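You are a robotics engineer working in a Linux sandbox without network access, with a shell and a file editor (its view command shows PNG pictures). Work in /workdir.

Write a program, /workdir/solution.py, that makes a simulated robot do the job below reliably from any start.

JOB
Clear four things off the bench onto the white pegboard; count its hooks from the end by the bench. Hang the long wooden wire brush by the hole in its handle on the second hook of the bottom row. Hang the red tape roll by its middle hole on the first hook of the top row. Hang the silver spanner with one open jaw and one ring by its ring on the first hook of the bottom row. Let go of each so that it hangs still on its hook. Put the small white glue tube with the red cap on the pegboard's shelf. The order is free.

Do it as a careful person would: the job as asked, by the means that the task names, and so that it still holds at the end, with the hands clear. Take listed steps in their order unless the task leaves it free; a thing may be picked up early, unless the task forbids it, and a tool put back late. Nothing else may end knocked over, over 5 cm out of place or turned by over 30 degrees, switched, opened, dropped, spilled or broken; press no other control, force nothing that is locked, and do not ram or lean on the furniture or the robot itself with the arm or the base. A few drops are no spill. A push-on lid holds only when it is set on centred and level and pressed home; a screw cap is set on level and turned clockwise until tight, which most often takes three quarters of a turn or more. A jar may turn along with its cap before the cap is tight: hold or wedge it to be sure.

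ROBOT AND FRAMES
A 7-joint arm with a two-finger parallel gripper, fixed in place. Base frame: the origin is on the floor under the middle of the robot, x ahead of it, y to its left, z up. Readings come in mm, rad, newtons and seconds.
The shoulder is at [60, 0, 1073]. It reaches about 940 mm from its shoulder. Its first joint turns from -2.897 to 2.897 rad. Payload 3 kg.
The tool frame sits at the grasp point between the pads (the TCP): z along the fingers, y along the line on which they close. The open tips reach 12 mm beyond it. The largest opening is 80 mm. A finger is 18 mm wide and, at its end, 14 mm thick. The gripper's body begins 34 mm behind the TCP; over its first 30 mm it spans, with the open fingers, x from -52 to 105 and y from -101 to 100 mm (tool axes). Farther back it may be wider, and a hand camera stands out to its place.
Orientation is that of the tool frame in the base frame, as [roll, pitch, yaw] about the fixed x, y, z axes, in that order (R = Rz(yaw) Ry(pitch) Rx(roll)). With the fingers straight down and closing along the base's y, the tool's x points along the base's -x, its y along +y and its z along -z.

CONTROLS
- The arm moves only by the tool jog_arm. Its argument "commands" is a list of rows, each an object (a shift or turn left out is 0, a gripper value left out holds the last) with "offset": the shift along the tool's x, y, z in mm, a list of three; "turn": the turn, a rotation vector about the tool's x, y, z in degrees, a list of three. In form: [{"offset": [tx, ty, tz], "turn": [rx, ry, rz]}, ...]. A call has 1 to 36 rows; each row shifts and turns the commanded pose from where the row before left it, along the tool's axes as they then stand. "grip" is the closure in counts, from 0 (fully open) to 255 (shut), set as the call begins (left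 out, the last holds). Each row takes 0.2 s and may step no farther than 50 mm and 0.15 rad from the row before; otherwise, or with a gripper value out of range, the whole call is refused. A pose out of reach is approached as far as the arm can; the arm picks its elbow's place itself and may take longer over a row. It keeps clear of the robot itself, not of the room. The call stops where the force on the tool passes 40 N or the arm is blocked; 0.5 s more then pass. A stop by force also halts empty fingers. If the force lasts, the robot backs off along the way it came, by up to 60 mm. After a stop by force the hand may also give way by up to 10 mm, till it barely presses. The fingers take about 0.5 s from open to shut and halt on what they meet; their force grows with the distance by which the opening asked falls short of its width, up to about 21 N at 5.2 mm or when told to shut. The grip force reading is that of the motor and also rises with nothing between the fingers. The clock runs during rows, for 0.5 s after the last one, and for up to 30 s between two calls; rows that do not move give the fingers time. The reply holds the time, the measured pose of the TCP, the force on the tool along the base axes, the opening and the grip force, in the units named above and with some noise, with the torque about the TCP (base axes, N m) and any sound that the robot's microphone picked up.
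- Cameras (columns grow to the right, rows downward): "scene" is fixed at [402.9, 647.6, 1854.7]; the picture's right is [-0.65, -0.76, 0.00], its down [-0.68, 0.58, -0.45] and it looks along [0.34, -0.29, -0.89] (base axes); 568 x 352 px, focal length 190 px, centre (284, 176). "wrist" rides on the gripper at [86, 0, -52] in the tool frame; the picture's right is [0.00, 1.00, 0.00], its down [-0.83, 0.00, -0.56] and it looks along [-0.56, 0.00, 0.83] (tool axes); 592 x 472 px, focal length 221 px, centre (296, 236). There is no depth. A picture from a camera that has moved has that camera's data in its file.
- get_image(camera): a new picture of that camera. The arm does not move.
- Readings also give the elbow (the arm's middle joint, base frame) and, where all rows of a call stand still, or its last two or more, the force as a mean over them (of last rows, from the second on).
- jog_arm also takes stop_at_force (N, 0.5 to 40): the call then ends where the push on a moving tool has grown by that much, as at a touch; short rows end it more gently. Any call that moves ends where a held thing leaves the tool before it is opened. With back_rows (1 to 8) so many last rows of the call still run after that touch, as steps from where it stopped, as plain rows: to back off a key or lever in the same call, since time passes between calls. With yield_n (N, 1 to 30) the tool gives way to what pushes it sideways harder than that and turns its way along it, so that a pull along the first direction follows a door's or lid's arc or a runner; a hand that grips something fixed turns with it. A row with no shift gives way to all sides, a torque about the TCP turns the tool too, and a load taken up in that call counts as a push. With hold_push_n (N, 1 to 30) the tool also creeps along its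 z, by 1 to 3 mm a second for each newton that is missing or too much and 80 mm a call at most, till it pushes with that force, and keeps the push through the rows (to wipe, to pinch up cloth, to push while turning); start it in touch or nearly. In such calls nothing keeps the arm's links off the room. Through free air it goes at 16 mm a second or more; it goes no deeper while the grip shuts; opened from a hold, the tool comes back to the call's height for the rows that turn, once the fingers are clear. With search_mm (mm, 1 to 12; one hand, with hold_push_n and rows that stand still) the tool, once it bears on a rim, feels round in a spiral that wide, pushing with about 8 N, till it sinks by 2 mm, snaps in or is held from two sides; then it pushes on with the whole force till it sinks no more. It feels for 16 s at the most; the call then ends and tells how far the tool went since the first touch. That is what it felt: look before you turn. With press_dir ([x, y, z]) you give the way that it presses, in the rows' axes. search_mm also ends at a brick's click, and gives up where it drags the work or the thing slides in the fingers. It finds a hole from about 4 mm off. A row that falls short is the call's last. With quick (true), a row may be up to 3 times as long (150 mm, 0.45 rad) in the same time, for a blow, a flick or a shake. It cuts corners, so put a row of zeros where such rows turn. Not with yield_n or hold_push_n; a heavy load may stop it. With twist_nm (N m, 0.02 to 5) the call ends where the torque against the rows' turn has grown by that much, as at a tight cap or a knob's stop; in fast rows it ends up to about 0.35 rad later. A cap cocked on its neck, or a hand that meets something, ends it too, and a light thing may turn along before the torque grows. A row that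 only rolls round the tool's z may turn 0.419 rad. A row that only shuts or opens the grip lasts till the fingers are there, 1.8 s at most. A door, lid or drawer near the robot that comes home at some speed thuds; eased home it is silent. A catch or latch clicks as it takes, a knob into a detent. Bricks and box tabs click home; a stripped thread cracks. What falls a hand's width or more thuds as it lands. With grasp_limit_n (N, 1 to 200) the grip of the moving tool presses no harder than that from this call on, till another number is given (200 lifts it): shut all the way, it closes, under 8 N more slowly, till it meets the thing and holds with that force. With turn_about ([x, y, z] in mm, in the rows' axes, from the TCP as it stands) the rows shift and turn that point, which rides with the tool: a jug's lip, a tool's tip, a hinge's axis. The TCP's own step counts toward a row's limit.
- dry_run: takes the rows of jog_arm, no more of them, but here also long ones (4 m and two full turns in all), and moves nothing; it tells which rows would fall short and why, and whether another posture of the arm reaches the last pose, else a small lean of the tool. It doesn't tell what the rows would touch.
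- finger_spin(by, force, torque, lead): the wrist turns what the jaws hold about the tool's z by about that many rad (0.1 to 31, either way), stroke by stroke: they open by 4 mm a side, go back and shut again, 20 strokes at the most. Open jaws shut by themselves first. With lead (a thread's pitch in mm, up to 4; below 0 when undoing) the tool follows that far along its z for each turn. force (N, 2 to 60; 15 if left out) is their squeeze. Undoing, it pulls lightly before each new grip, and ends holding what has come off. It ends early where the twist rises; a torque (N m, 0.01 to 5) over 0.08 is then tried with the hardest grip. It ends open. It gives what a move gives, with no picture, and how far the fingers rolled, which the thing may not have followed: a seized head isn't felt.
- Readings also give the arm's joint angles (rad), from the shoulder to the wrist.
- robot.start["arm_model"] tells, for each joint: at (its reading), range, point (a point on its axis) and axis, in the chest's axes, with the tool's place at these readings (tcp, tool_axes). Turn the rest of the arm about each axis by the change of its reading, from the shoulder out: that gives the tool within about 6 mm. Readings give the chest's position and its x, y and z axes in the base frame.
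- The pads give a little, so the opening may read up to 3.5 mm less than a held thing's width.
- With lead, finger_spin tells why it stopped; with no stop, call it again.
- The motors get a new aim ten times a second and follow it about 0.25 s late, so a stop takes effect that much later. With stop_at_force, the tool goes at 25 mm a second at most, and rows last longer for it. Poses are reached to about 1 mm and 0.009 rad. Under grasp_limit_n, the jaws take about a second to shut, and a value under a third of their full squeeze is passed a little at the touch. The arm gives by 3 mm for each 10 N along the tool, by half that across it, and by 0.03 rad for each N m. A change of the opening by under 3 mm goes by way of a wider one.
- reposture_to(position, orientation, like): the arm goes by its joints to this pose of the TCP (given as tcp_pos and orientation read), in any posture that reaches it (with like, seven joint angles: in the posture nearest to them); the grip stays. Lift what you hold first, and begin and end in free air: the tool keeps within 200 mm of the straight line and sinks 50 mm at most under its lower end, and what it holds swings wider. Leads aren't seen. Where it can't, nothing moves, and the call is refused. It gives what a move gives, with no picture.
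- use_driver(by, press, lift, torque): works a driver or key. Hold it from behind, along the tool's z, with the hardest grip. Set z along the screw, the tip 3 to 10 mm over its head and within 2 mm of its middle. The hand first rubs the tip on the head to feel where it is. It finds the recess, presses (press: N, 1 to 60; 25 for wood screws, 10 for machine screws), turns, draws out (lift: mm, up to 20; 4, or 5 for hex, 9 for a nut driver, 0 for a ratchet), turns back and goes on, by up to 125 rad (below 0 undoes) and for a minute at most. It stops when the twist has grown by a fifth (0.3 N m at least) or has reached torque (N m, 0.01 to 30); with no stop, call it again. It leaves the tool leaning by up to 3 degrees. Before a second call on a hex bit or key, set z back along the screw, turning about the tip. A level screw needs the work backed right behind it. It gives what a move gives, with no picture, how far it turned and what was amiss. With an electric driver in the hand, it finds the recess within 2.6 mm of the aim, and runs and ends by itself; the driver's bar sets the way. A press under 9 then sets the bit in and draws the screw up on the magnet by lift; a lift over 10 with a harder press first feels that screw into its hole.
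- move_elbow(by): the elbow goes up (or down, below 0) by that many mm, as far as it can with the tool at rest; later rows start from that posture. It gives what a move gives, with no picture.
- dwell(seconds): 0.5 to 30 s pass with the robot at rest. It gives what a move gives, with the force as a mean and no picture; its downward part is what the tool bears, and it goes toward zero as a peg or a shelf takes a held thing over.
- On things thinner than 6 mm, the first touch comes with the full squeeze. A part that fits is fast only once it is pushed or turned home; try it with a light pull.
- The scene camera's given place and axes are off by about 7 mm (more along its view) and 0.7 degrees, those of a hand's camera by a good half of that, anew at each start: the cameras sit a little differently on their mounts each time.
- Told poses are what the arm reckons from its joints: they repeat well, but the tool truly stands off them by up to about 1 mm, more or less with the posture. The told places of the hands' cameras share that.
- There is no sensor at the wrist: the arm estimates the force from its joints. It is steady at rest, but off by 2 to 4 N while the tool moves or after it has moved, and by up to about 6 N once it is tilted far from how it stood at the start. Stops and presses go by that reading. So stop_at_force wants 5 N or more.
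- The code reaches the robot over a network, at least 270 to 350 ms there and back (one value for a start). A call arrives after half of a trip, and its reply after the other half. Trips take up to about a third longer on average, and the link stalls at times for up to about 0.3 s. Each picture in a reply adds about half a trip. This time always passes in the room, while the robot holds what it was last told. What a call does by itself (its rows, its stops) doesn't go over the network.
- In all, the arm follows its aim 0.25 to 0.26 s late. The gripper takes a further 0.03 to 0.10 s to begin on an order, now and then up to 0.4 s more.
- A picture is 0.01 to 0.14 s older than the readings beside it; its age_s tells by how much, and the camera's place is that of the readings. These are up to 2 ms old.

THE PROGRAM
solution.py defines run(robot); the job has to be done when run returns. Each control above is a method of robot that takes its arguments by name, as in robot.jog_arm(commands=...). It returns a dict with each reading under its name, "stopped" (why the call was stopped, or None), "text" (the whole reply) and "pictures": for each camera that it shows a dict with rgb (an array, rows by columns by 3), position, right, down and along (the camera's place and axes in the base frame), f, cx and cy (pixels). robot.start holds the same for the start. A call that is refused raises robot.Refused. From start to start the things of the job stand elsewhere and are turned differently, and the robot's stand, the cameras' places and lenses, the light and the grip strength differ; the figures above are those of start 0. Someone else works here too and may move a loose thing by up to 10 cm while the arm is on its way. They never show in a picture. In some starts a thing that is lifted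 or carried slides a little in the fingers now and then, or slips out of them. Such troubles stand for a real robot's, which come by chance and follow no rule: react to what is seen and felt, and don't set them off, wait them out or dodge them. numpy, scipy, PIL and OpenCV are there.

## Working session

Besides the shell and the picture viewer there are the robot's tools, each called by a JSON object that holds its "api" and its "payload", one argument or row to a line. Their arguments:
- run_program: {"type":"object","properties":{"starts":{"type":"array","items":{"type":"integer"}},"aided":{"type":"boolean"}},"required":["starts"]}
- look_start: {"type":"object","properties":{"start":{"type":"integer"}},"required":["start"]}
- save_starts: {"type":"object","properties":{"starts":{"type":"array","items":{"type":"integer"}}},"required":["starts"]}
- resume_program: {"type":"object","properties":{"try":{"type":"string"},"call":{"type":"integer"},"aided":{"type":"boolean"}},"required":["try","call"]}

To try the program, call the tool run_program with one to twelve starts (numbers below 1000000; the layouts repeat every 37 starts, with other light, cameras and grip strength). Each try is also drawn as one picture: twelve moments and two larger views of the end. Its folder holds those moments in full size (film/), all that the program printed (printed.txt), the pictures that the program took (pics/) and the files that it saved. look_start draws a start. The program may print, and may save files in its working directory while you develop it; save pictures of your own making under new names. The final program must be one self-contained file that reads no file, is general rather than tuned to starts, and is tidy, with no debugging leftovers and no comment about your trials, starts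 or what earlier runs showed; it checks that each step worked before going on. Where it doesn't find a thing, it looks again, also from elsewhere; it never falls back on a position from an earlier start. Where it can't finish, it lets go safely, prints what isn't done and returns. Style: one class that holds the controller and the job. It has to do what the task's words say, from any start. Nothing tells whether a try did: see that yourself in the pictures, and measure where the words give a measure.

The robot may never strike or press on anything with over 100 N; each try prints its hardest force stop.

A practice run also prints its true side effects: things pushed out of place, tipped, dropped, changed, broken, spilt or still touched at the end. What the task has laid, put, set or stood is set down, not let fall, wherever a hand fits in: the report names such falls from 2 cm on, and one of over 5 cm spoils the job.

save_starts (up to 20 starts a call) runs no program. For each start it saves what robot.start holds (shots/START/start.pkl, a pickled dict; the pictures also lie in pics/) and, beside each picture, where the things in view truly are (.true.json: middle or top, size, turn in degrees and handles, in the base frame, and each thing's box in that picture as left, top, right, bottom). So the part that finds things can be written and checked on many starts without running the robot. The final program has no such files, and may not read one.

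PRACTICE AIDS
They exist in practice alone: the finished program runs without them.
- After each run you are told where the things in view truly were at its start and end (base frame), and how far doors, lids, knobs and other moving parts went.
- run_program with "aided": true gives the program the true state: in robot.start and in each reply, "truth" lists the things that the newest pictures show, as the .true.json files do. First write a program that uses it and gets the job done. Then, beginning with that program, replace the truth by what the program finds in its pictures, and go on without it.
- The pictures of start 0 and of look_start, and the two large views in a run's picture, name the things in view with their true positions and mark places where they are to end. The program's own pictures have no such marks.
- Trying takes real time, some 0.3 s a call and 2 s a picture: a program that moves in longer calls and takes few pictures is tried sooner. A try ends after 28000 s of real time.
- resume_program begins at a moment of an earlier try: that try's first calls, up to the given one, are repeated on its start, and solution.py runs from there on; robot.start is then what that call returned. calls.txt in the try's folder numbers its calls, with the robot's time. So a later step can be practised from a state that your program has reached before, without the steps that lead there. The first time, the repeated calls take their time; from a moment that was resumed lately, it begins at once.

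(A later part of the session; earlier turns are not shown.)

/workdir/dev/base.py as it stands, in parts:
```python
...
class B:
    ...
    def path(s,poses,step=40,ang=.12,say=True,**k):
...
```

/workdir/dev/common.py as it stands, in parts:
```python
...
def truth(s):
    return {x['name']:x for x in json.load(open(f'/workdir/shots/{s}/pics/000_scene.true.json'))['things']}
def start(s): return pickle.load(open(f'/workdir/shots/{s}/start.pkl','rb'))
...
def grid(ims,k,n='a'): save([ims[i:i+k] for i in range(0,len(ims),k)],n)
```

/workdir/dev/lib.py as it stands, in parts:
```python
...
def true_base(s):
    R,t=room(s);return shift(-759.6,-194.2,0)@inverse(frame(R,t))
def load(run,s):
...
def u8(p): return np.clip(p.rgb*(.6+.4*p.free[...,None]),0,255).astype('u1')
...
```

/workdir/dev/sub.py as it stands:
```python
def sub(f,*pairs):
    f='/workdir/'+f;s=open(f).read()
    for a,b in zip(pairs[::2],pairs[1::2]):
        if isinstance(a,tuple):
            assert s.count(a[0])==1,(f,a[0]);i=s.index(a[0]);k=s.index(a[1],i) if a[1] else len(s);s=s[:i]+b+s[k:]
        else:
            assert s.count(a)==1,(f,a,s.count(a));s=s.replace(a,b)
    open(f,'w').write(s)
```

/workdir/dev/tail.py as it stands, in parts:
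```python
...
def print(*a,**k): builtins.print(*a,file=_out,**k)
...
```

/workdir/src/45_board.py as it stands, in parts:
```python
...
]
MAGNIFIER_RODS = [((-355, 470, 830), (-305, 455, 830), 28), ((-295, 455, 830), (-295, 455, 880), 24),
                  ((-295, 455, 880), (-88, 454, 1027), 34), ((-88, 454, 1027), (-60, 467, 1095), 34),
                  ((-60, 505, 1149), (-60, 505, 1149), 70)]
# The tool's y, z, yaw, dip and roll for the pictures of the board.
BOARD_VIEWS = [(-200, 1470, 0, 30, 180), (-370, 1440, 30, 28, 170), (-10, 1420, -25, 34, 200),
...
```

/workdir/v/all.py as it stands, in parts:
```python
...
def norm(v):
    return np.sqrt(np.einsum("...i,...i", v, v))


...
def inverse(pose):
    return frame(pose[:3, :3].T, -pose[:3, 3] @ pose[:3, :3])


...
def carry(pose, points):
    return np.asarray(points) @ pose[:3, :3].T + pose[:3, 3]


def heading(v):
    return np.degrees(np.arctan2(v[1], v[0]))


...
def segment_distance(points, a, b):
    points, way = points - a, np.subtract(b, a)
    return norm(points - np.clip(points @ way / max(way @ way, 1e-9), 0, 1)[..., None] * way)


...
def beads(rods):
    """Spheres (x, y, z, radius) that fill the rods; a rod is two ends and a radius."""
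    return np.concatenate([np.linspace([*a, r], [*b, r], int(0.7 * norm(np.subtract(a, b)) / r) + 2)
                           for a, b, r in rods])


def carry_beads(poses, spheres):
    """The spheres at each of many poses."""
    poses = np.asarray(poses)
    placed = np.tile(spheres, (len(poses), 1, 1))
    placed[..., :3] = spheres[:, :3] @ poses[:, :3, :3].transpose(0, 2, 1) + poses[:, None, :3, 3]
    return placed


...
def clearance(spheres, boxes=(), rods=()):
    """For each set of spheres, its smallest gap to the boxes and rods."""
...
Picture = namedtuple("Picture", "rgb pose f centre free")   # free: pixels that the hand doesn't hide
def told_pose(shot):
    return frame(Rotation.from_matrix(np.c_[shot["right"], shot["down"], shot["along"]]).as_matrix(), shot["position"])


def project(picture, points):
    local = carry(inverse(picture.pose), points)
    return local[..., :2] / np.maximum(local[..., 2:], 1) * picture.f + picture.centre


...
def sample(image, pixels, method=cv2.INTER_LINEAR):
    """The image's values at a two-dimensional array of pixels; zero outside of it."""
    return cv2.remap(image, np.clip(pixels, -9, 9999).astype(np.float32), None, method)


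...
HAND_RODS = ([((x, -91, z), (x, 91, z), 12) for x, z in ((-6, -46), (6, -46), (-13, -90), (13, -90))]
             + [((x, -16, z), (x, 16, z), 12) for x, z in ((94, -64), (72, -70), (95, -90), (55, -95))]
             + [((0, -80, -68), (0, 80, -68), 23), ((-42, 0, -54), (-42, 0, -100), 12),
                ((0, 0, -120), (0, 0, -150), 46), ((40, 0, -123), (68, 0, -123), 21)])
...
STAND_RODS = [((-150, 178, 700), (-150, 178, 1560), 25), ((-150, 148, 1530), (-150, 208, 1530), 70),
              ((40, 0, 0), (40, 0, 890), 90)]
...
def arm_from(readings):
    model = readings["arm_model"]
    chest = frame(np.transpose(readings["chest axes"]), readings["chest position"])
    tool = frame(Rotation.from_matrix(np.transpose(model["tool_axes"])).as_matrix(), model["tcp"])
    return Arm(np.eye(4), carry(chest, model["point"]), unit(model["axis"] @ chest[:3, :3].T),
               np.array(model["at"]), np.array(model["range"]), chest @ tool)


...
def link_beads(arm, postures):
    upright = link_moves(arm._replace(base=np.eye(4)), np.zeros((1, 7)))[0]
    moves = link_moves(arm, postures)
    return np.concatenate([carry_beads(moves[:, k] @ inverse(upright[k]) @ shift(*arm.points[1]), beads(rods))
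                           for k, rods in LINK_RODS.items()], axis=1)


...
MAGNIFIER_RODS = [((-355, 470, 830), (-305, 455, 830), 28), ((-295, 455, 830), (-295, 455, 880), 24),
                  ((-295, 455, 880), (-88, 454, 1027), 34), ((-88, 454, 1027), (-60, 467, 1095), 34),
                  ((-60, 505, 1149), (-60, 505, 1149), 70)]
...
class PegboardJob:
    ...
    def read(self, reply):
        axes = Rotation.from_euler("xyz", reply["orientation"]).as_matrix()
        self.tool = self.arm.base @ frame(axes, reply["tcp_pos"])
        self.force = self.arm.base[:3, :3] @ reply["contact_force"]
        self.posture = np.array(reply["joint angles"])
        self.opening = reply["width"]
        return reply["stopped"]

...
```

View /workdir/runs/020_start8/film.png

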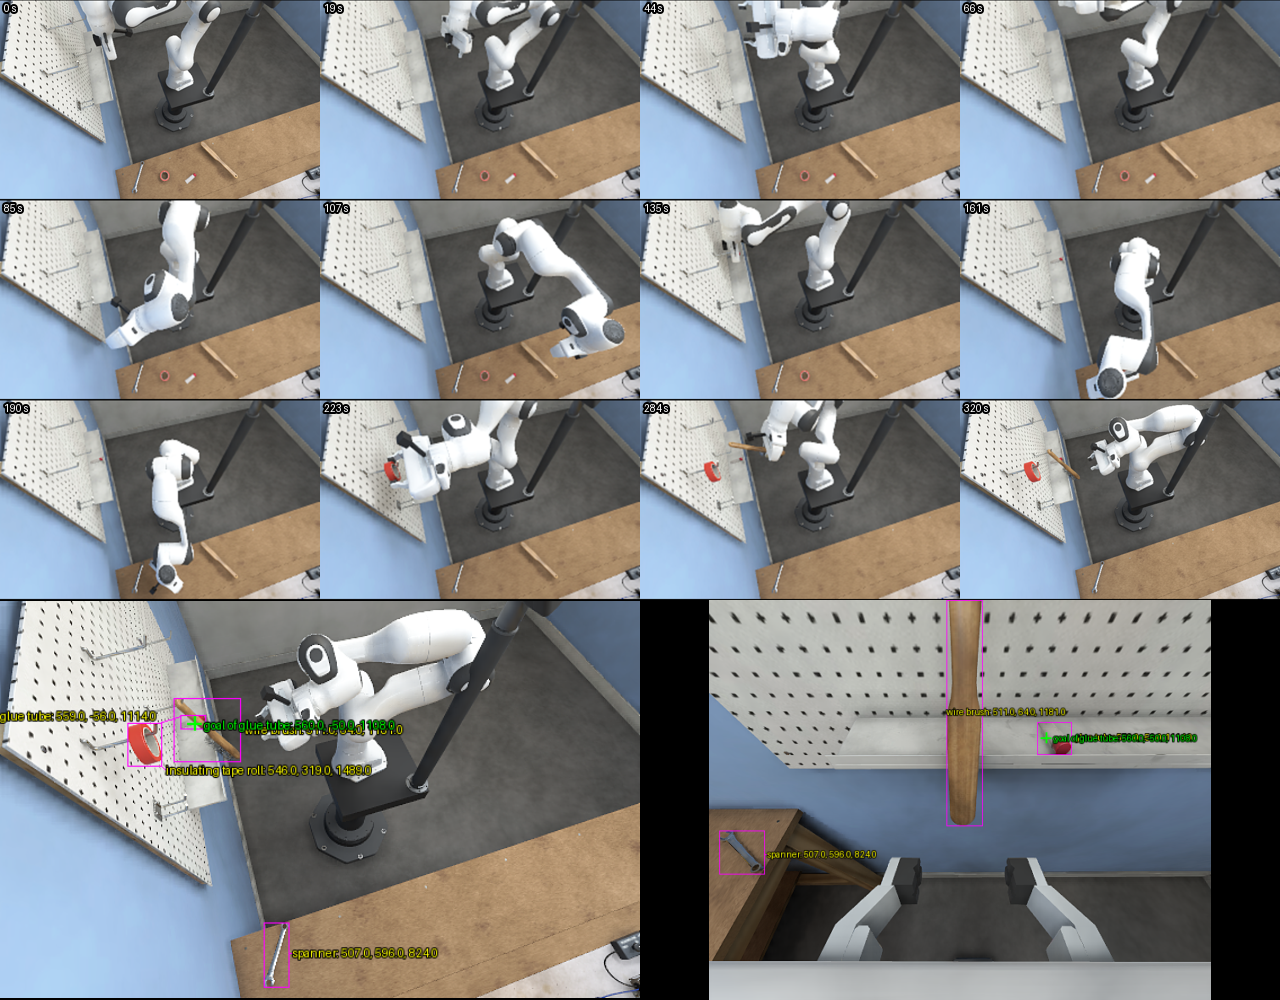

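```bash
cd /workdir && cat > /tmp/a.py <<'E'
exec(open('/workdir/dev/lib.py').read())
for d in sorted(glob.glob('runs/0[12][0789]_*')):
    if not os.path.exists(d+'/log.pkl') or '010' in d: continue
    s=int(d.split('start')[1]);L=pickle.load(open(d+'/log.pkl','rb'));st=start(s);arm=arm_from(st)
    q=L['log'][0]['q']
    print(d,np.array(st['tcp_pos']),np.array(st['joint angles']),q,clearance(link_beads(arm,q[None]),rods=STAND_RODS))
for s in range(37):
    B=true_base(s);print(s,B[:2,3].round(),round(heading(B[:3,0])),np.array(start(s)['tcp_pos']).round(),end=' | ')
E
python /tmp/a.py
```

```text
runs/017_start1 [ 572.8  -14.8 1306.8] [-0.02 -0.1  -0.01  1.58  0.    1.66 -0.03] [-0.14 -1.   -0.04  2.1  -0.11  1.17  0.08] [11.88]
runs/017_start26 [ 339.9   -2.4 1306.1] [-0.01 -0.79  0.    2.15  0.    1.78 -0.01] [-0.12 -1.   -0.04  2.1  -0.12  1.18  0.09] [15.91]
runs/018_start0 [ 565.6  -87.6 1306.4] [-0.09 -0.1  -0.07  1.58 -0.01  1.66 -0.17] [-0.2  -1.   -0.02  2.1  -0.06  1.17  0.04] [-1.8]
runs/018_start12 [ 569.3  -62.5 1306.3] [-0.06 -0.1  -0.06  1.58 -0.01  1.66 -0.12] [-0.17 -1.   -0.03  2.1  -0.08  1.17  0.06] [2.9]
runs/018_start2 [ 572.3  -30.9 1306.2] [-0.01 -0.1  -0.04  1.58 -0.01  1.66 -0.06] [-0.13 -1.   -0.04  2.1  -0.11  1.18  0.09] [13.37]
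runs/018_start26 [ 339.9   -2.4 1306.1] [-0.01 -0.79  0.    2.15  0.    1.78 -0.01] [-0.12 -1.   -0.04  2.1  -0.12  1.18  0.1 ] [15.91]
runs/018_start27 [ 571.5   38.4 1306.6] [ 0.05 -0.1   0.02  1.58  0.    1.66  0.07] [-0.08 -1.   -0.06  2.1  -0.16  1.18  0.13] [25.99]
runs/018_start6 [ 572.6  -10.  1306.1] [ 0.05 -0.1  -0.06  1.58 -0.01  1.66 -0.02] [-0.08 -1.   -0.06  2.1  -0.15  1.18  0.12] [24.34]
runs/019_start0 [ 565.6  -87.6 1306.4] [-0.09 -0.1  -0.07  1.58 -0.01  1.66 -0.17] [-0.2  -1.   -0.02  2.1  -0.05  1.17  0.04] [-2.89]
runs/019_start24 [ 573.3   -6.5 1306.1] [-0.   -0.1  -0.01  1.58 -0.    1.66 -0.01] [-0.12 -1.   -0.04  2.11 -0.12  1.17  0.09] [15.51]
runs/019_start26 [ 339.9   -2.4 1306.1] [-0.01 -0.79  0.    2.15  0.    1.78 -0.01] [-0.12 -1.   -0.05  2.1  -0.13  1.18  0.09] [16.09]
runs/019_start5 [ 569.2  -64.5 1306.4] [-0.05 -0.1  -0.07  1.58 -0.01  1.66 -0.12] [-0.17 -1.   -0.03  2.11 -0.09  1.16  0.07] [4.09]
runs/020_start10 [ 561.8 -106.8 1306.3] [-0.17 -0.1  -0.04  1.58 -0.    1.66 -0.21] [-0.27 -1.    0.    2.1   0.    1.16  0.  ] [-16.81]
runs/020_start23 [ 562.9 -102.6 1306.7] [-0.16 -0.1  -0.04  1.58 -0.    1.66 -0.2 ] [-0.26 -1.   -0.    2.11 -0.01  1.16  0.01] [-15.19]
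runs/020_start26 [ 339.9   -2.4 1306.1] [-0.01 -0.79  0.    2.15  0.    1.78 -0.01] [-0.12 -1.   -0.04  2.1  -0.12  1.18  0.1 ] [15.91]
runs/020_start27 [ 571.5   38.4 1306.6] [ 0.05 -0.1   0.02  1.58  0.    1.66  0.07] [-0.08 -1.   -0.06  2.11 -0.16  1.18  0.12] [26.06]
runs/020_start7 [ 449.2   44.6 1306.1] [ 0.01 -0.47  0.07  1.94  0.03  1.67  0.08] [-0.1  -1.   -0.05  2.1  -0.14  1.17  0.1 ] [19.45]
runs/020_start8 [ 444.3   77.1 1305.7] [ 0.08 -0.47  0.08  1.94  0.04  1.67  0.16] [-0.04 -1.   -0.07  2.1  -0.19  1.18  0.14] [34.29]
0 [-760. -194.] 0 [ 566.  -88. 1306.] | 1 [-710. -294.] 0 [ 573.  -15. 1307.] | 2 [-710. -244.] 0 [ 572.  -31. 1306.] | 3 [-810. -194.] 0 [ 557. -124. 1306.] | 4 [-760. -294.] 45 [ 566.   83. 1306.] | 5 [-710. -194.] 0 [ 569.  -64. 1306.] | 6 [-710. -294.] 0 [ 573.  -10. 1306.] | 7 [-610. -294.] 0 [ 449.   45. 1306.] | 8 [-610. -394.] 0 [ 444.   77. 1306.] | 9 [-710. -244.] 0 [ 571.  -51. 1306.] | 10 [-610. -294.] 45 [ 562. -107. 1306.] | 11 [-760. -194.] 0 [ 562. -105. 1306.] | 12 [-760. -244.] 0 [ 569.  -62. 1306.] | 13 [-760. -194.] 0 [ 566.  -85. 1306.] | 14 [-710. -294.] 0 [ 573.   -4. 1306.] | 15 [-760. -194.] 0 [ 562. -108. 1307.] | 16 [-710. -244.] 0 [ 572.  -33. 1306.] | 17 [-760. -244.] 0 [ 567.  -77. 1306.] | 18 [-760. -244.] 0 [ 566.  -87. 1306.] | 19 [-760. -194.] 0 [ 563.  -98. 1306.] | 20 [-760. -294.] 0 [ 572.  -31. 1306.] | 21 [-710. -294.] 0 [ 573.    3. 1306.] | 22 [-760. -194.] 0 [ 559. -118. 1306.] | 23 [-810. -194.] 0 [ 563. -103. 1307.] | 24 [-810. -194.] 45 [ 573.   -6. 1306.] | 25 [-760. -195.] 45 [ 573.   -6. 1306.] | 26 [-560. -244.] 0 [ 340.   -2. 1306.] | 27 [-810. -244.] 45 [ 572.   38. 1307.] | 28 [-760. -194.] 0 [ 565.  -93. 1306.] | 29 [-760. -244.] 0 [ 569.  -65. 1306.] | 30 [-610. -394.] 0 [ 441.  -94. 1306.]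 | 31 [-760. -244.] 45 [ 570.   57. 1306.] | 32 [-760. -195.] 45 [ 573.    6. 1306.] | 33 [-760. -244.] 0 [ 571.  -49. 1306.] | 34 [-710. -294.] 45 [ 562.  109. 1306.] | 35 [-810. -244.] 0 [ 569.  -66. 1306.] | 36 [-710. -244.] 0 [ 571.  -47. 1306.] | 
```

```bash
cd /workdir && cat > /tmp/a.py <<'E'
exec(open('/workdir/dev/lib.py').read())
ims=[]
C=[]
for run,s in ((20,7),(19,5),(19,24),(20,27),(19,26),(18,26),(18,6),(18,2)):
    L=load(run,s)
    for k,o in enumerate(L['log']):
        P=L['base']@o['tool']@L['mount'];q=carry(inverse(P),[-200,455,950])
        if q[2]>0 and abs(q[0]/q[2])<1 and -.8<q[1]/q[2]<.3: C.append((norm(q),run,s,k,P[:3,3].round()))
C.sort(key=lambda c:c[0]);sel=[]
for c in C:
    if all(norm(c[4]-d[4])>70 for d in sel): sel.append(c)
for c in sel[:6]:
    print(c);p=load(c[1],c[2])['pic'](c[3]);im=u8(p)
    for a,b,r in MAGNIFIER_RODS:
        pts=np.linspace(a,b,20);ok=carry(inverse(p.pose),pts)[:,2]>5
        for q in project(p,pts[ok]): cv2.circle(im,tuple(np.clip(q,-99,999).astype(int).tolist()),1,(0,255,0),-1)
    ims.append(im)
grid(ims,3)
E
python /tmp/a.py
```

```text
(np.float64(818.154883206939), 19, 24, 0, array([-592.,  -51., 1459.]))
```

View /workdir/v/a.png

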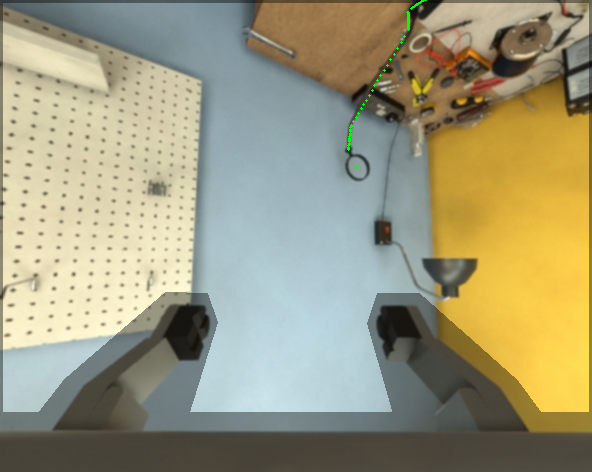

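```bash
cd /workdir && sed -i 's/abs(q\[0\]\/q\[2\])<1 and -.8<q\[1\]\/q\[2\]<.3/abs(q[0]\/q[2])<1.25 and -1<q[1]\/q[2]<.72/; s/pts=np.linspace(a,b,20)/pts=np.linspace(a,b,6)/' /tmp/a.py && python /tmp/a.py; grep -n "STOP" runs/01[89]*/out.txt | cut -c1-260
```

```text
(np.float64(179.45417780919942), 20, 7, 37, array([-260.,  286.,  936.]))
(np.float64(343.19052813087427), 19, 26, 54, array([-189.,  175., 1148.]))
(np.float64(362.5692267210203), 18, 26, 88, array([-395.,  222., 1148.]))
(np.float64(415.70158025223174), 18, 26, 97, array([-195.,   89., 1147.]))
(np.float64(451.36249667630796), 18, 26, 87, array([-555.,  259., 1148.]))
(np.float64(562.6597389798723), 18, 6, 11, array([-628.,  160., 1166.]))
runs/018_start0/out.txt:14:[120] !! STOP reposture_to the held thing left the tool; the commanded pose is now the measured one
runs/018_start2/out.txt:112:[411] !! STOP jog_arm stopped in row 8: the held thing left the tool; the commanded pose is now the measured one
runs/018_start26/out.txt:81:[328] !! STOP reposture_to the held thing left the tool; the commanded pose is now the measured one
runs/018_start27/out.txt:5:[64] !! STOP jog_arm stopped in row 8: the held thing left the tool; the commanded pose is now the measured one
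runs/018_start27/out.txt:346:[1022] !! STOP jog_arm stopped in row 8: the held thing left the tool; the commanded pose is now the measured one
runs/018_start27/out.txt:419:[1231] !! STOP jog_arm stopped in row 8: the held thing left the tool; the commanded pose is now the measured one
runs/018_start27/out.txt:642:[1824] !! STOP jog_arm stopped in row 25: the held thing left the tool; the commanded pose is now the measured one
runs/018_start6/out.txt:57:[235] !! STOP jog_arm stopped in row 4: the force on the tool passed its limit at 40 N (the readings are from after the stop); the commanded pose is now the measured one
runs/018_start6/out.txt:63:[246] !! STOP jog_arm stopped in row 13: the force on the tool passed its limit at 50 N (the readings are from after the stop); the commanded pose is now the measured one
runs/018_start6/out.txt:211:[645] !! STOP jog_arm stopped in row 8: the force on the tool passed its limit at 40 N (the readings are from after the stop); the commanded pose is now the measured one
runs/018_start6/out.txt:218:[658] !! STOP jog_arm stopped in row 15: the force on the tool passed its limit at 46 N (the readings are from after the stop); the commanded pose is now the measured one
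runs/018_start6/out.txt:232:[691] !! STOP jog_arm stopped in row 18: the force on the tool passed its limit at 49 N (the readings are from after the stop); the commanded pose is now the measured one
runs/018_start6/out.txt:327:[939] !! STOP jog_arm stopped in row 27: the force on the tool passed its limit at 46 N (the readings are from after the stop); the commanded pose is now the measured one
runs/018_start6/out.txt:329:[941] !! STOP reposture_to the force on the tool passed its limit at 48 N (the readings are from after the stop); the commanded pose is now the measured one
runs/018_start6/out.txt:330:[943] !! STOP reposture_to the force on the tool passed its limit at 43 N (the readings are from after the stop); the commanded pose is now the measured one
runs/018_start6/out.txt:332:[945] !! STOP reposture_to the held thing left the tool; the commanded pose is now the measured one
runs/019_start0/out.txt:47:[243] !! STOP reposture_to the held thing left the tool; the commanded pose is now the measured one
runs/019_start0/out.txt:50:[245] !! STOP reposture_to the held thing left the tool; the commanded pose is now the measured one
runs/019_start0/out.txt:90:take spanner [-390.89  242.81] [ -8.    0.  -12.3   0.    0.    0. ] <114@400> still span 0.84 [-0.24 -0.03 -0.06] <115@402> still span 0.63 [ 0.17 -1.72 -0.37] [403] !! STOP jog_arm stopped in row 7: the force on the tool passed its
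runs/019_start0/out.txt:92:down [-0.09 -0.19 -0.5 ] [-0.7  0.7  1.8] [406] !! STOP jog_arm stopped in row 1: the force on the tool passed its limit at 40 N (the readings are from after the stop); the commanded pose is now the measured one
runs/019_start24/out.txt:74:down [ 0.46 -0.47 -0.2 ] [-0.14  1.41  0.  ] [327] !! STOP jog_arm stopped in row 1: the force on the tool passed its limit at 40 N (the readings are from after the stop); the commanded pose is now the measured one
runs/019_start24/out.txt:99:down [-0.33 -0.1   0.2 ] [-0.85  1.41  1.5 ] [432] !! STOP jog_arm stopped in row 1: the force on the tool passed its limit at 40 N (the readings are from after the stop); the commanded pose is now the measured one
runs/019_start26/out.txt:7:[60] !! STOP jog_arm stopped in row 8: the held thing left the tool; the commanded pose is now the measured one
runs/019_start26/out.txt:52:[247] !! STOP jog_arm stopped in row 8: the held thing left the tool; the commanded pose is now the measured one
runs/019_start26/out.txt:73:[340] !! STOP reposture_to the held thing left the tool; the commanded pose is now the measured one
runs/019_start26/out.txt:77:down [ 0.03 -0.48 -0.4 ] [-1.6 -0.9 -2.1] [362] !! STOP jog_arm stopped in row 1: the force on the tool passed its limit at 40 N (the readings are from after the stop); the commanded pose is now the measured one
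runs/019_start26/out.txt:92:down [ 0.36 -0.06  0.  ] [-1.4 -1.3  1.1] [457] !! STOP jog_arm stopped in row 1: the force on the tool passed its limit at 40 N (the readings are from after the stop); the commanded pose is now the measured one
runs/019_start26/out.txt:102:[504] !! STOP jog_arm stopped in row 1: the arm was blocked (forearm on something outside); the commanded pose is now the measured one
runs/019_start5/out.txt:40:take spanner [-89.87 390.97] [ 52.     0.   -15.09  -0.    -0.49  -0.  ] [208] !! STOP reposture_to the force on the tool passed its limit at 40 N (the readings are from after the stop); the commanded pose is now the measured one
runs/019_start5/out.txt:43:take spanner [-89.57 390.9 ] [ 52.     0.   -15.09  -0.    -0.49  -0.  ] <59@223> still span 0.83 [-0.08 -0.05 -0.15] [224] !! STOP jog_arm stopped in row 3: the force on the tool passed its limit at 40 N (the readings are from after
runs/019_start5/out.txt:46:take spanner [-89.92 390.65] [ 52.     0.   -15.09  -0.    -0.49  -0.  ] <63@240> still span 0.84 [-0.52 -0.1  -0.14] [241] !! STOP jog_arm stopped in row 3: the force on the tool passed its limit at 40 N (the readings are from after
```

View /workdir/v/a.png

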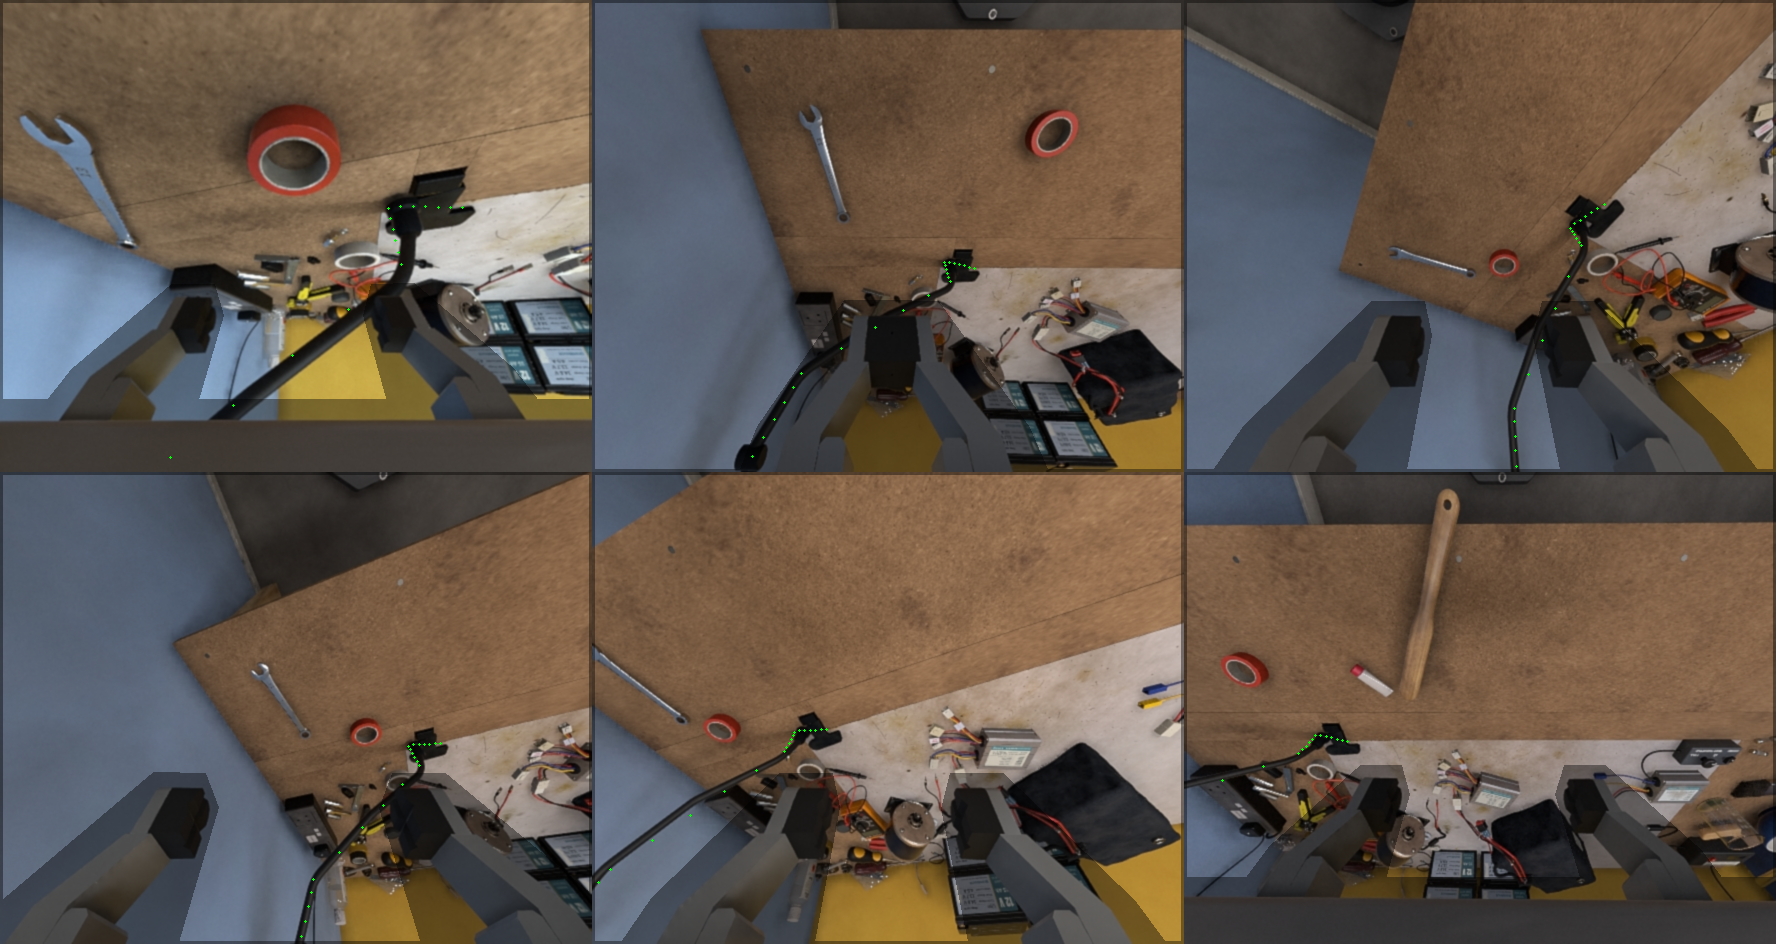

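```bash
cd /workdir && cat > /tmp/a.py <<'E'
exec(open('/workdir/dev/lib.py').read())
obs={(20,7,37):[(407,225),(407,255),(402,275),(388,292),(360,315),(320,345),(280,375),(240,405)],
(19,26,54):[(358,275),(354,290),(338,299),(308,311),(243,350),(223,362),(203,385),(183,415),(166,443)],
(18,26,88):[(400,240),(393,265),(376,292),(356,325),(339,365),(329,405),(329,435),(331,465)],
(18,26,97):[(421,290),(412,307),(385,329),(355,358),(330,386),(313,408),(304,443)],
(18,26,87):[(206,266),(193,280),(158,300),(123,318),(88,339),(48,373),(8,408)],
(18,6,11):[(121,278),(96,289),(56,301),(11,312)]}
P={k:load(k[0],k[1])['pic'](k[2]) for k in obs}
x0=np.array([(-305,455,845),(-295,455,880),(-270,455,905),(-190,454,955),(-110,454,1005),(-88,454,1035),(-60,467,1095)],float)
def res(v):
    c=v.reshape(-1,3);o=[]
    for k,px in obs.items():
        q=project(P[k],c);px=np.array(px,float)
        o+=list(np.min([segment_distance(px,a,b) for a,b in zip(q,q[1:])],0))
    return np.r_[o,(v-x0.ravel())/30]
r=least_squares(res,x0.ravel());c=r.x.reshape(-1,3);print(c.round(),np.abs(r.fun[:-21]).max())
L=load(19,5)
for k,o in enumerate(L['log']):
    if 200<o['call']<260: 
        T=L['base']@o['tool'];B=carry_beads([T],beads(HAND_RODS))[0]
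        g=np.min([segment_distance(B[:,:3],a,b) for a,b in zip(c,c[1:])],0)-B[:,3]
        print(k,o['call'],o['why'],T[:3,3],g.min(),B[g.argmin()])
E
python /tmp/a.py; sed -n 38,50p runs/019_start5/out.txt | cut -c1-330; ls runs/019_start5
```

```text
[[-307.  459.  846.]
 [-298.  455.  884.]
 [-278.  452.  904.]
 [-179.  435.  968.]
 [-112.  450. 1008.]
 [ -89.  452. 1024.]
 [ -58.  466. 1094.]] 2.860388713646728
54 202 survey [-410.33  250.75 1109.9 ] 282.2460799659164 [-319.17  256.62 1155.58   12.  ]
55 205 survey [-630.33  250.2  1110.  ] 400.64825071365755 [-539.31  256.2  1155.95   12.  ]
56 212 survey [-190.03  249.91 1109.9 ] 210.79804044630342 [ -98.96  255.87 1155.77   12.  ]
57 215 survey [-409.43  250.16 1109.8 ] 282.6681917183496 [-318.49  255.79 1155.96   12.  ]
58 218 survey [-629.13  250.4  1110.3 ] 400.0310957621071 [-538.1   256.26 1156.25   12.  ]
59 223 check_place [-132.01  359.45  925.1 ] 7.210834179777798 [-200.15  422.05  968.37   12.  ]
60 229 survey [-190.53  250.01 1109.3 ] 211.10639450138706 [ -99.69  255.65 1155.64   12.  ]
61 232 survey [-409.43  249.66 1109.8 ] 282.45446744049485 [-318.43  255.88 1155.76   12.  ]
62 235 survey [-629.43  250.2  1110.  ] 399.8640962336953 [-538.38  256.47 1155.85   12.  ]
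63 240 check_place [-131.21  359.65  925.5 ] 7.031036884219066 [-199.15  422.2   969.15   12.  ]
64 246 survey [-189.83  250.21 1109.5 ] 210.77454748128798 [ -98.89  255.85 1155.66   12.  ]
65 249 survey [-410.03  249.95 1110.1 ] 282.9822190548836 [-319.06  255.91 1156.15   12.  ]
66 252 survey [-629.43  249.9  1109.9 ] 400.26968056021593 [-538.46  255.85 1155.95   12.  ]
67 257 check_place [-131.51  359.55  925.5 ] 7.270848284030343 [-199.53  422.06  969.09   12.  ]
68 259 check_place [-131.61  359.95  860.1 ] 14.455843522626978 [-211.05  413.68  945.85   12.  ]
take spanner [-41.96 369.27] [ 37.52 -27.28 -14.21   0.15  -0.23   1.14] <51@190> still span 0.77 [-0.54  1.43 -0.09] <52@192> still span 0.7 [ 0.24  0.97 -0.62] 
down [-0.67  0.58  0.19] [-0.4 -0.   1.4] <53@199> <54@202> <55@205> spanner 0.87/0.88 0.72/0.65 
take spanner [-89.87 390.97] [ 52.     0.   -15.09  -0.    -0.49  -0.  ] [208] !! STOP reposture_to the force on the tool passed its limit at 40 N (the readings are from after the stop); the commanded pose is now the measured one
Setback: the force on the tool passed its limit at 40 N (the readings are from after the stop); the commanded pose is now the measured one
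<56@212> <57@215> <58@218> spanner 0.87/0.90 0.75/0.63 
take spanner [-89.57 390.9 ] [ 52.     0.   -15.09  -0.    -0.49  -0.  ] <59@223> still span 0.83 [-0.08 -0.05 -0.15] [224] !! STOP jog_arm stopped in row 3: the force on the tool passed its limit at 40 N (the readings are from after the stop); the commanded pose is now the measured one
Setback: stopped in row 3: the force on the tool passed its limit at 40 N (the readings are from after the stop); the commanded pose is now the measured one
<60@229> <61@232> <62@235> spanner 0.87/0.88 0.74/0.64 
take spanner [-89.92 390.65] [ 52.     0.   -15.09  -0.    -0.49  -0.  ] <63@240> still span 0.84 [-0.52 -0.1  -0.14] [241] !! STOP jog_arm stopped in row 3: the force on the tool passed its limit at 40 N (the readings are from after the stop); the commanded pose is now the measured one
Setback: stopped in row 3: the force on the tool passed its limit at 40 N (the readings are from after the stop); the commanded pose is now the measured one
<64@246> <65@249> <66@252> spanner 0.87/0.87 0.74/0.64 
take spanner [-89.39 391.04] [ 52.     0.   -15.09  -0.    -0.49  -0.  ] <67@257> still span 0.82 [ 0.08 -0.05 -0.14] <68@259> still span 0.73 [-0.8   0.37 -0.13] 
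down [ 0.35  0.71 -0.54] [-0.4 -1.2  2.5] shut 11.8 [-0.9 -1.   4.4]
calls.txt
film
film.png
log.pkl
out.txt
pics
printed.txt
solution.py
```

```bash
cd /workdir && cat > /tmp/a.py <<'E'
exec(open('/workdir/dev/lib.py').read())
c=np.array([(-307,459,846),(-298,455,884),(-278,450,905),(-185,436,965),(-100,444,1015),(-58,466,1094)],float)
xs=np.arange(-290,-50,15);zs=np.interp(xs,c[:,0],c[:,2]);ys=np.arange(400,490)
R=[]
for s in range(37):
    sh=start(s)['pictures']['scene'];p=Picture(sh['rgb'].astype('f4'),true_base(s)@told_pose(sh),sh['f'],np.array([sh['cx'],sh['cy']])-.5,None)
    P=np.stack(np.broadcast_arrays(xs[:,None],ys[None],zs[:,None]),-1)
    g=sample(p.rgb,project(p,P)).mean(2)
    # bench front edge as reference
    ye=np.arange(90,160);E=np.stack(np.broadcast_arrays(xs[:,None],ye[None],820),-1);e=sample(p.rgb,project(p,E));e=np.median(e[...,0]-e[...,2],0)
    off=ye[ndimage.gaussian_filter1d(e,3,order=1).argmax()]-124
    if g.min()>0: R.append(ys[ndimage.gaussian_filter1d(g,4,axis=1,order=2).argmax(1)]-off*.8)
R=np.array(R);print(len(R));print(xs);print(np.median(R,0));print(R.std(0))
E
python /tmp/a.py
```

```text
23
[-290 -275 -260 -245 -230 -215 -200 -185 -170 -155 -140 -125 -110  -95  -80  -65]
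[456.2 452.8 450.2 448.8 444.6 441.  438.2 435.4 438.4 439.4 439.8 441.8 443.2 445.  453.2 465.8]
[16.18 13.98 14.41 14.98 10.1   9.44 16.39 20.84 17.29 21.66 11.75 18.87 19.21 20.41 20.98 21.37]
```

```bash
cd /workdir && python - <<'E'
exec(open('dev/sub.py').read())
sub('src/45_board.py',('MAGNIFIER_RODS = [',"# The tool's y, z, yaw"),'''GOOSENECK = [(-307, 459, 830), (-298, 456, 884), (-278, 453, 905), (-187, 436, 965), (-95, 445, 1018), (-60, 467, 1094)]
MAGNIFIER_RODS = [((-355, 470, 830), (-305, 455, 830), 28), ((-60, 505, 1149), (-60, 505, 1149), 70),
                  *((a, b, 17) for a, b in zip(GOOSENECK, GOOSENECK[1:]))]
''')
E
cat dev/t12.py; cat dev/t14.py; python -c "
import sys;sys.path.insert(0,'dev')
from common import *
for k,v in truth(0).items(): print(k,{a:b for a,b in v.items() if a not in('box','name')})"; grep -n "hold" runs/020_start7/out.txt | tail -14 | cut -c1-250
```

```text
exec(open('/workdir/dev/lib.py').read())
ims=[]
for s in (0,5,24,26):
    L=load(19,s)
    for k,o in enumerate(L['log']):
        if o['thing']=='spanner' and o['why']=='check_hold' and L['log'][k-1]['why']!='check_hold':
            p=L['pic'](k);o2=L['log'][min(k+1,L['n']-1)];th=SPANNER;im=cv2.resize(u8(p),None,fx=2,fy=2,interpolation=cv2.INTER_CUBIC)
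            for h,c in ((o['held'],(255,0,0)),(o2['held'],(0,255,0))):
                pose=L['base']@o['tool']@h
                for q in project(p,carry(pose,th.outline(carry(inverse(pose),p.pose[:3,3]))[0])): cv2.circle(im,tuple(np.round(q*2+.5).astype(int)),1,c,-1)
            t=[x for x in (o['truth'] or []) if x['name']==th.name]
            print(s,k,'true',carry(inverse(o['tool']),t[0]['centre']),'prior',carry(o['held'],(0,0,4)),'fit',carry(o2['held'],(0,0,4)))
            ims.append(im[280:860,490:700])
grid(ims,7)
exec(open('/workdir/dev/lib.py').read())
from scipy.optimize import minimize
def shape(R,top,ch,ri,foot,w55=5.8,w65=6.8,zc=4.4):
    x=np.linspace(38,65,15);width=np.interp(x,[30,55,66],[5.8,w55,w65])
    return joined(loft(x,width,np.full(15,2),np.linspace(zc-.3,zc,15),3),wall(arc(75.6,0,R,-135,135),top-ch,foot),wall(arc(75.6,0,R-ch),top),wall(arc(75.6,0,ri,360,0),top))
C=[]
for s,ks in ((0,(77,126)),(5,(74,85,86,87)),(24,(63,108,137))):
    L=load(19,s)
    for k in ks:
        o=L['log'][k];p=L['pic'](k);p=p._replace(pose=L['mount'],free=np.ones_like(p.free))
        k0=k
        while L['log'][k0-1]['why']=='check_hold':k0-=1
        h=L['log'][k0]['held']@shift(-2.5,0,-2)@turn(Y,1.5)
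        C.append((p,h,carry(inverse(o['tool']),[x for x in o['truth'] if x['name']=='spanner'][0]['centre'])))
def ev(v,show=0):
    sh=shape(*v);r=[best_fit(p,sh,[h,h@shift(1),h@shift(-1)],(2,.5,1,.02,.03,.02),(4,3,2,1.5),h) for p,h,t in C]
    if show:
        for (p,h,t),(q,s) in zip(C,r): print(round(s,2),between(h,q),carry(q,(0,0,4))-t)
        grid([draw(p,SPANNER._replace(outline=sh),q,3,8) for (p,h,t),(q,s) in zip(C,r)][:8],4)
    return -np.mean([s for q,s in r])
v0=np.array([10.35,9,.8,7.3,.8,5.8,6.8,4.4]);print(ev(v0))
f=lambda v:ev(np.r_[10.35,v])
r=minimize(f,v0[1:],method='Nelder-Mead',options=dict(maxfev=150,initial_simplex=np.vstack([v0[1:],v0[1:]+np.eye(7)*.4])));print(r.x,r.fun);ev(np.r_[10.35,r.x],1)
wire brush {'centre': [77.0, 452.0, 840.0], 'size': [266.0, 30.0, 40.0], 'yaw': 63.0, 'tilt': 0, 'foot_top_z': [820.0, 860.0], 'handles': [[43.0, 384.0, 853.0]]}
bottom second pegboard hook {'top': [709.0, -136.0, 1303.0], 'size': [6.0, 38.0], 'yaw': -90.0}
insulating tape roll {'centre': [438.0, 548.0, 829.0], 'size': [56.0, 56.0, 18.0], 'yaw': -101.0, 'tilt': 0, 'foot_top_z': [820.0, 837.0]}
top left pegboard hook {'top': [703.0, 118.0, 1507.0], 'size': [6.0, 42.0], 'yaw': -90.0}
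spanner {'centre': [662.0, 496.0, 824.0], 'size': [174.0, 30.0, 9.0], 'yaw': -72.0, 'tilt': 1, 'foot_top_z': [818.0, 829.0], 'handles': [[662.0, 495.0, 824.0]]}
bottom left pegboard hook {'top': [726.0, 118.0, 1302.0], 'size': [6.0, 25.0], 'yaw': -90.0}
glue tube {'centre': [220.0, 580.0, 826.0], 'size': [72.0, 22.0, 17.0], 'yaw': -80.0, 'tilt': 9, 'foot_top_z': [813.0, 840.0]}
pegboard shelf {'top': [710.0, -250.0, 1108.0], 'size': [532.0, 90.0], 'yaw': -90.0}
46:<50@201> hold [ 0.08  0.03 -0.04  0.    0.   -0.  ] 0.8 [-0.2 -1.2 -1.7] [0.97] sunk tape roll 0.7999951749970933
55:<62@254> hold [ 1.   -0.25  2.65  0.01  0.02  0.  ] 0.81 [-0.3  0.6 -1.8] [0.66] <63@256> hold [-0.24 -0.07  0.79  0.01  0.01  0.  ] 0.83 [-0.5  0.4 -1.9] [0.77] lag [-0.24 -0.26 -0.03]
56:<64@258> hold [-0.06 -0.01  0.2   0.    0.    0.  ] 0.83 [ 0.1  1.1 -2.5] [0.77] lag [ 0.3   0.88 -0.6 ]
57:<65@260> hold [-0.03 -0.02  0.26  0.    0.    0.  ] 0.8 [ 0.3  0.9 -1.4] [0.75] lag [0.16 0.45 0.22]
58:<66@262> hold [ 0.1   0.02 -0.44 -0.   -0.01 -0.  ] 0.83 [-0.1  1.  -0.4] [0.74] lag [-0.15  0.18  0.36]
59:<67@264> hold [-0.08 -0.02  0.17  0.    0.    0.  ] 0.8 [-0.   0.5 -0.7] [0.73] lag [0.08 0.23 0.  ]
60:<68@266> hold [ 0.04 -0.03 -0.13 -0.   -0.    0.  ] 0.82 [ 0.5  0.4 -0.5] [0.72] lag [ 0.19 -0.39  0.03]
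61:<69@268> hold [ 0.02 -0.01  0.05 -0.   -0.   -0.  ] 0.78 [ 0.5 -0.4  0.2] [0.72] lag [-0.18 -0.62  0.28]
62:<70@270> hold [ 0.01  0.   -0.09 -0.   -0.    0.  ] 0.75 [-0.3 -0.7  1.9] [0.72] lag [-0.57 -0.21  1.39]
63:<71@272> hold [-0.04  0.    0.09  0.    0.    0.  ] 0.8 [-1.  -0.4  1.8] [0.67] lag [-0.48 -0.44  0.97]
64:<72@274> hold [-0.04  0.22  0.04  0.    0.   -0.  ] 0.76 [-1.6 -1.3  1.2] [0.64] lag [-0.12 -0.35  0.08]
65:<73@276> hold [ 0.    0.04  0.24 -0.01  0.   -0.  ] 0.79 [-1.2 -0.2 -1.2] [0.66] lag [ 0.68 -0.46 -0.19]
66:<74@278> hold [ 0.08  0.01 -0.65  0.   -0.01  0.  ] 0.72 [-1.2 -0.3 -0.6] [0.65] lag [ 0.38 -0.43 -0.52]
67:<75@280> hold [-0.05 -0.01 -0.14 -0.   -0.   -0.  ] 0.69 [-1.1 -0.4 -0.1] [0.65] sunk spanner -3.2466295949063353
```

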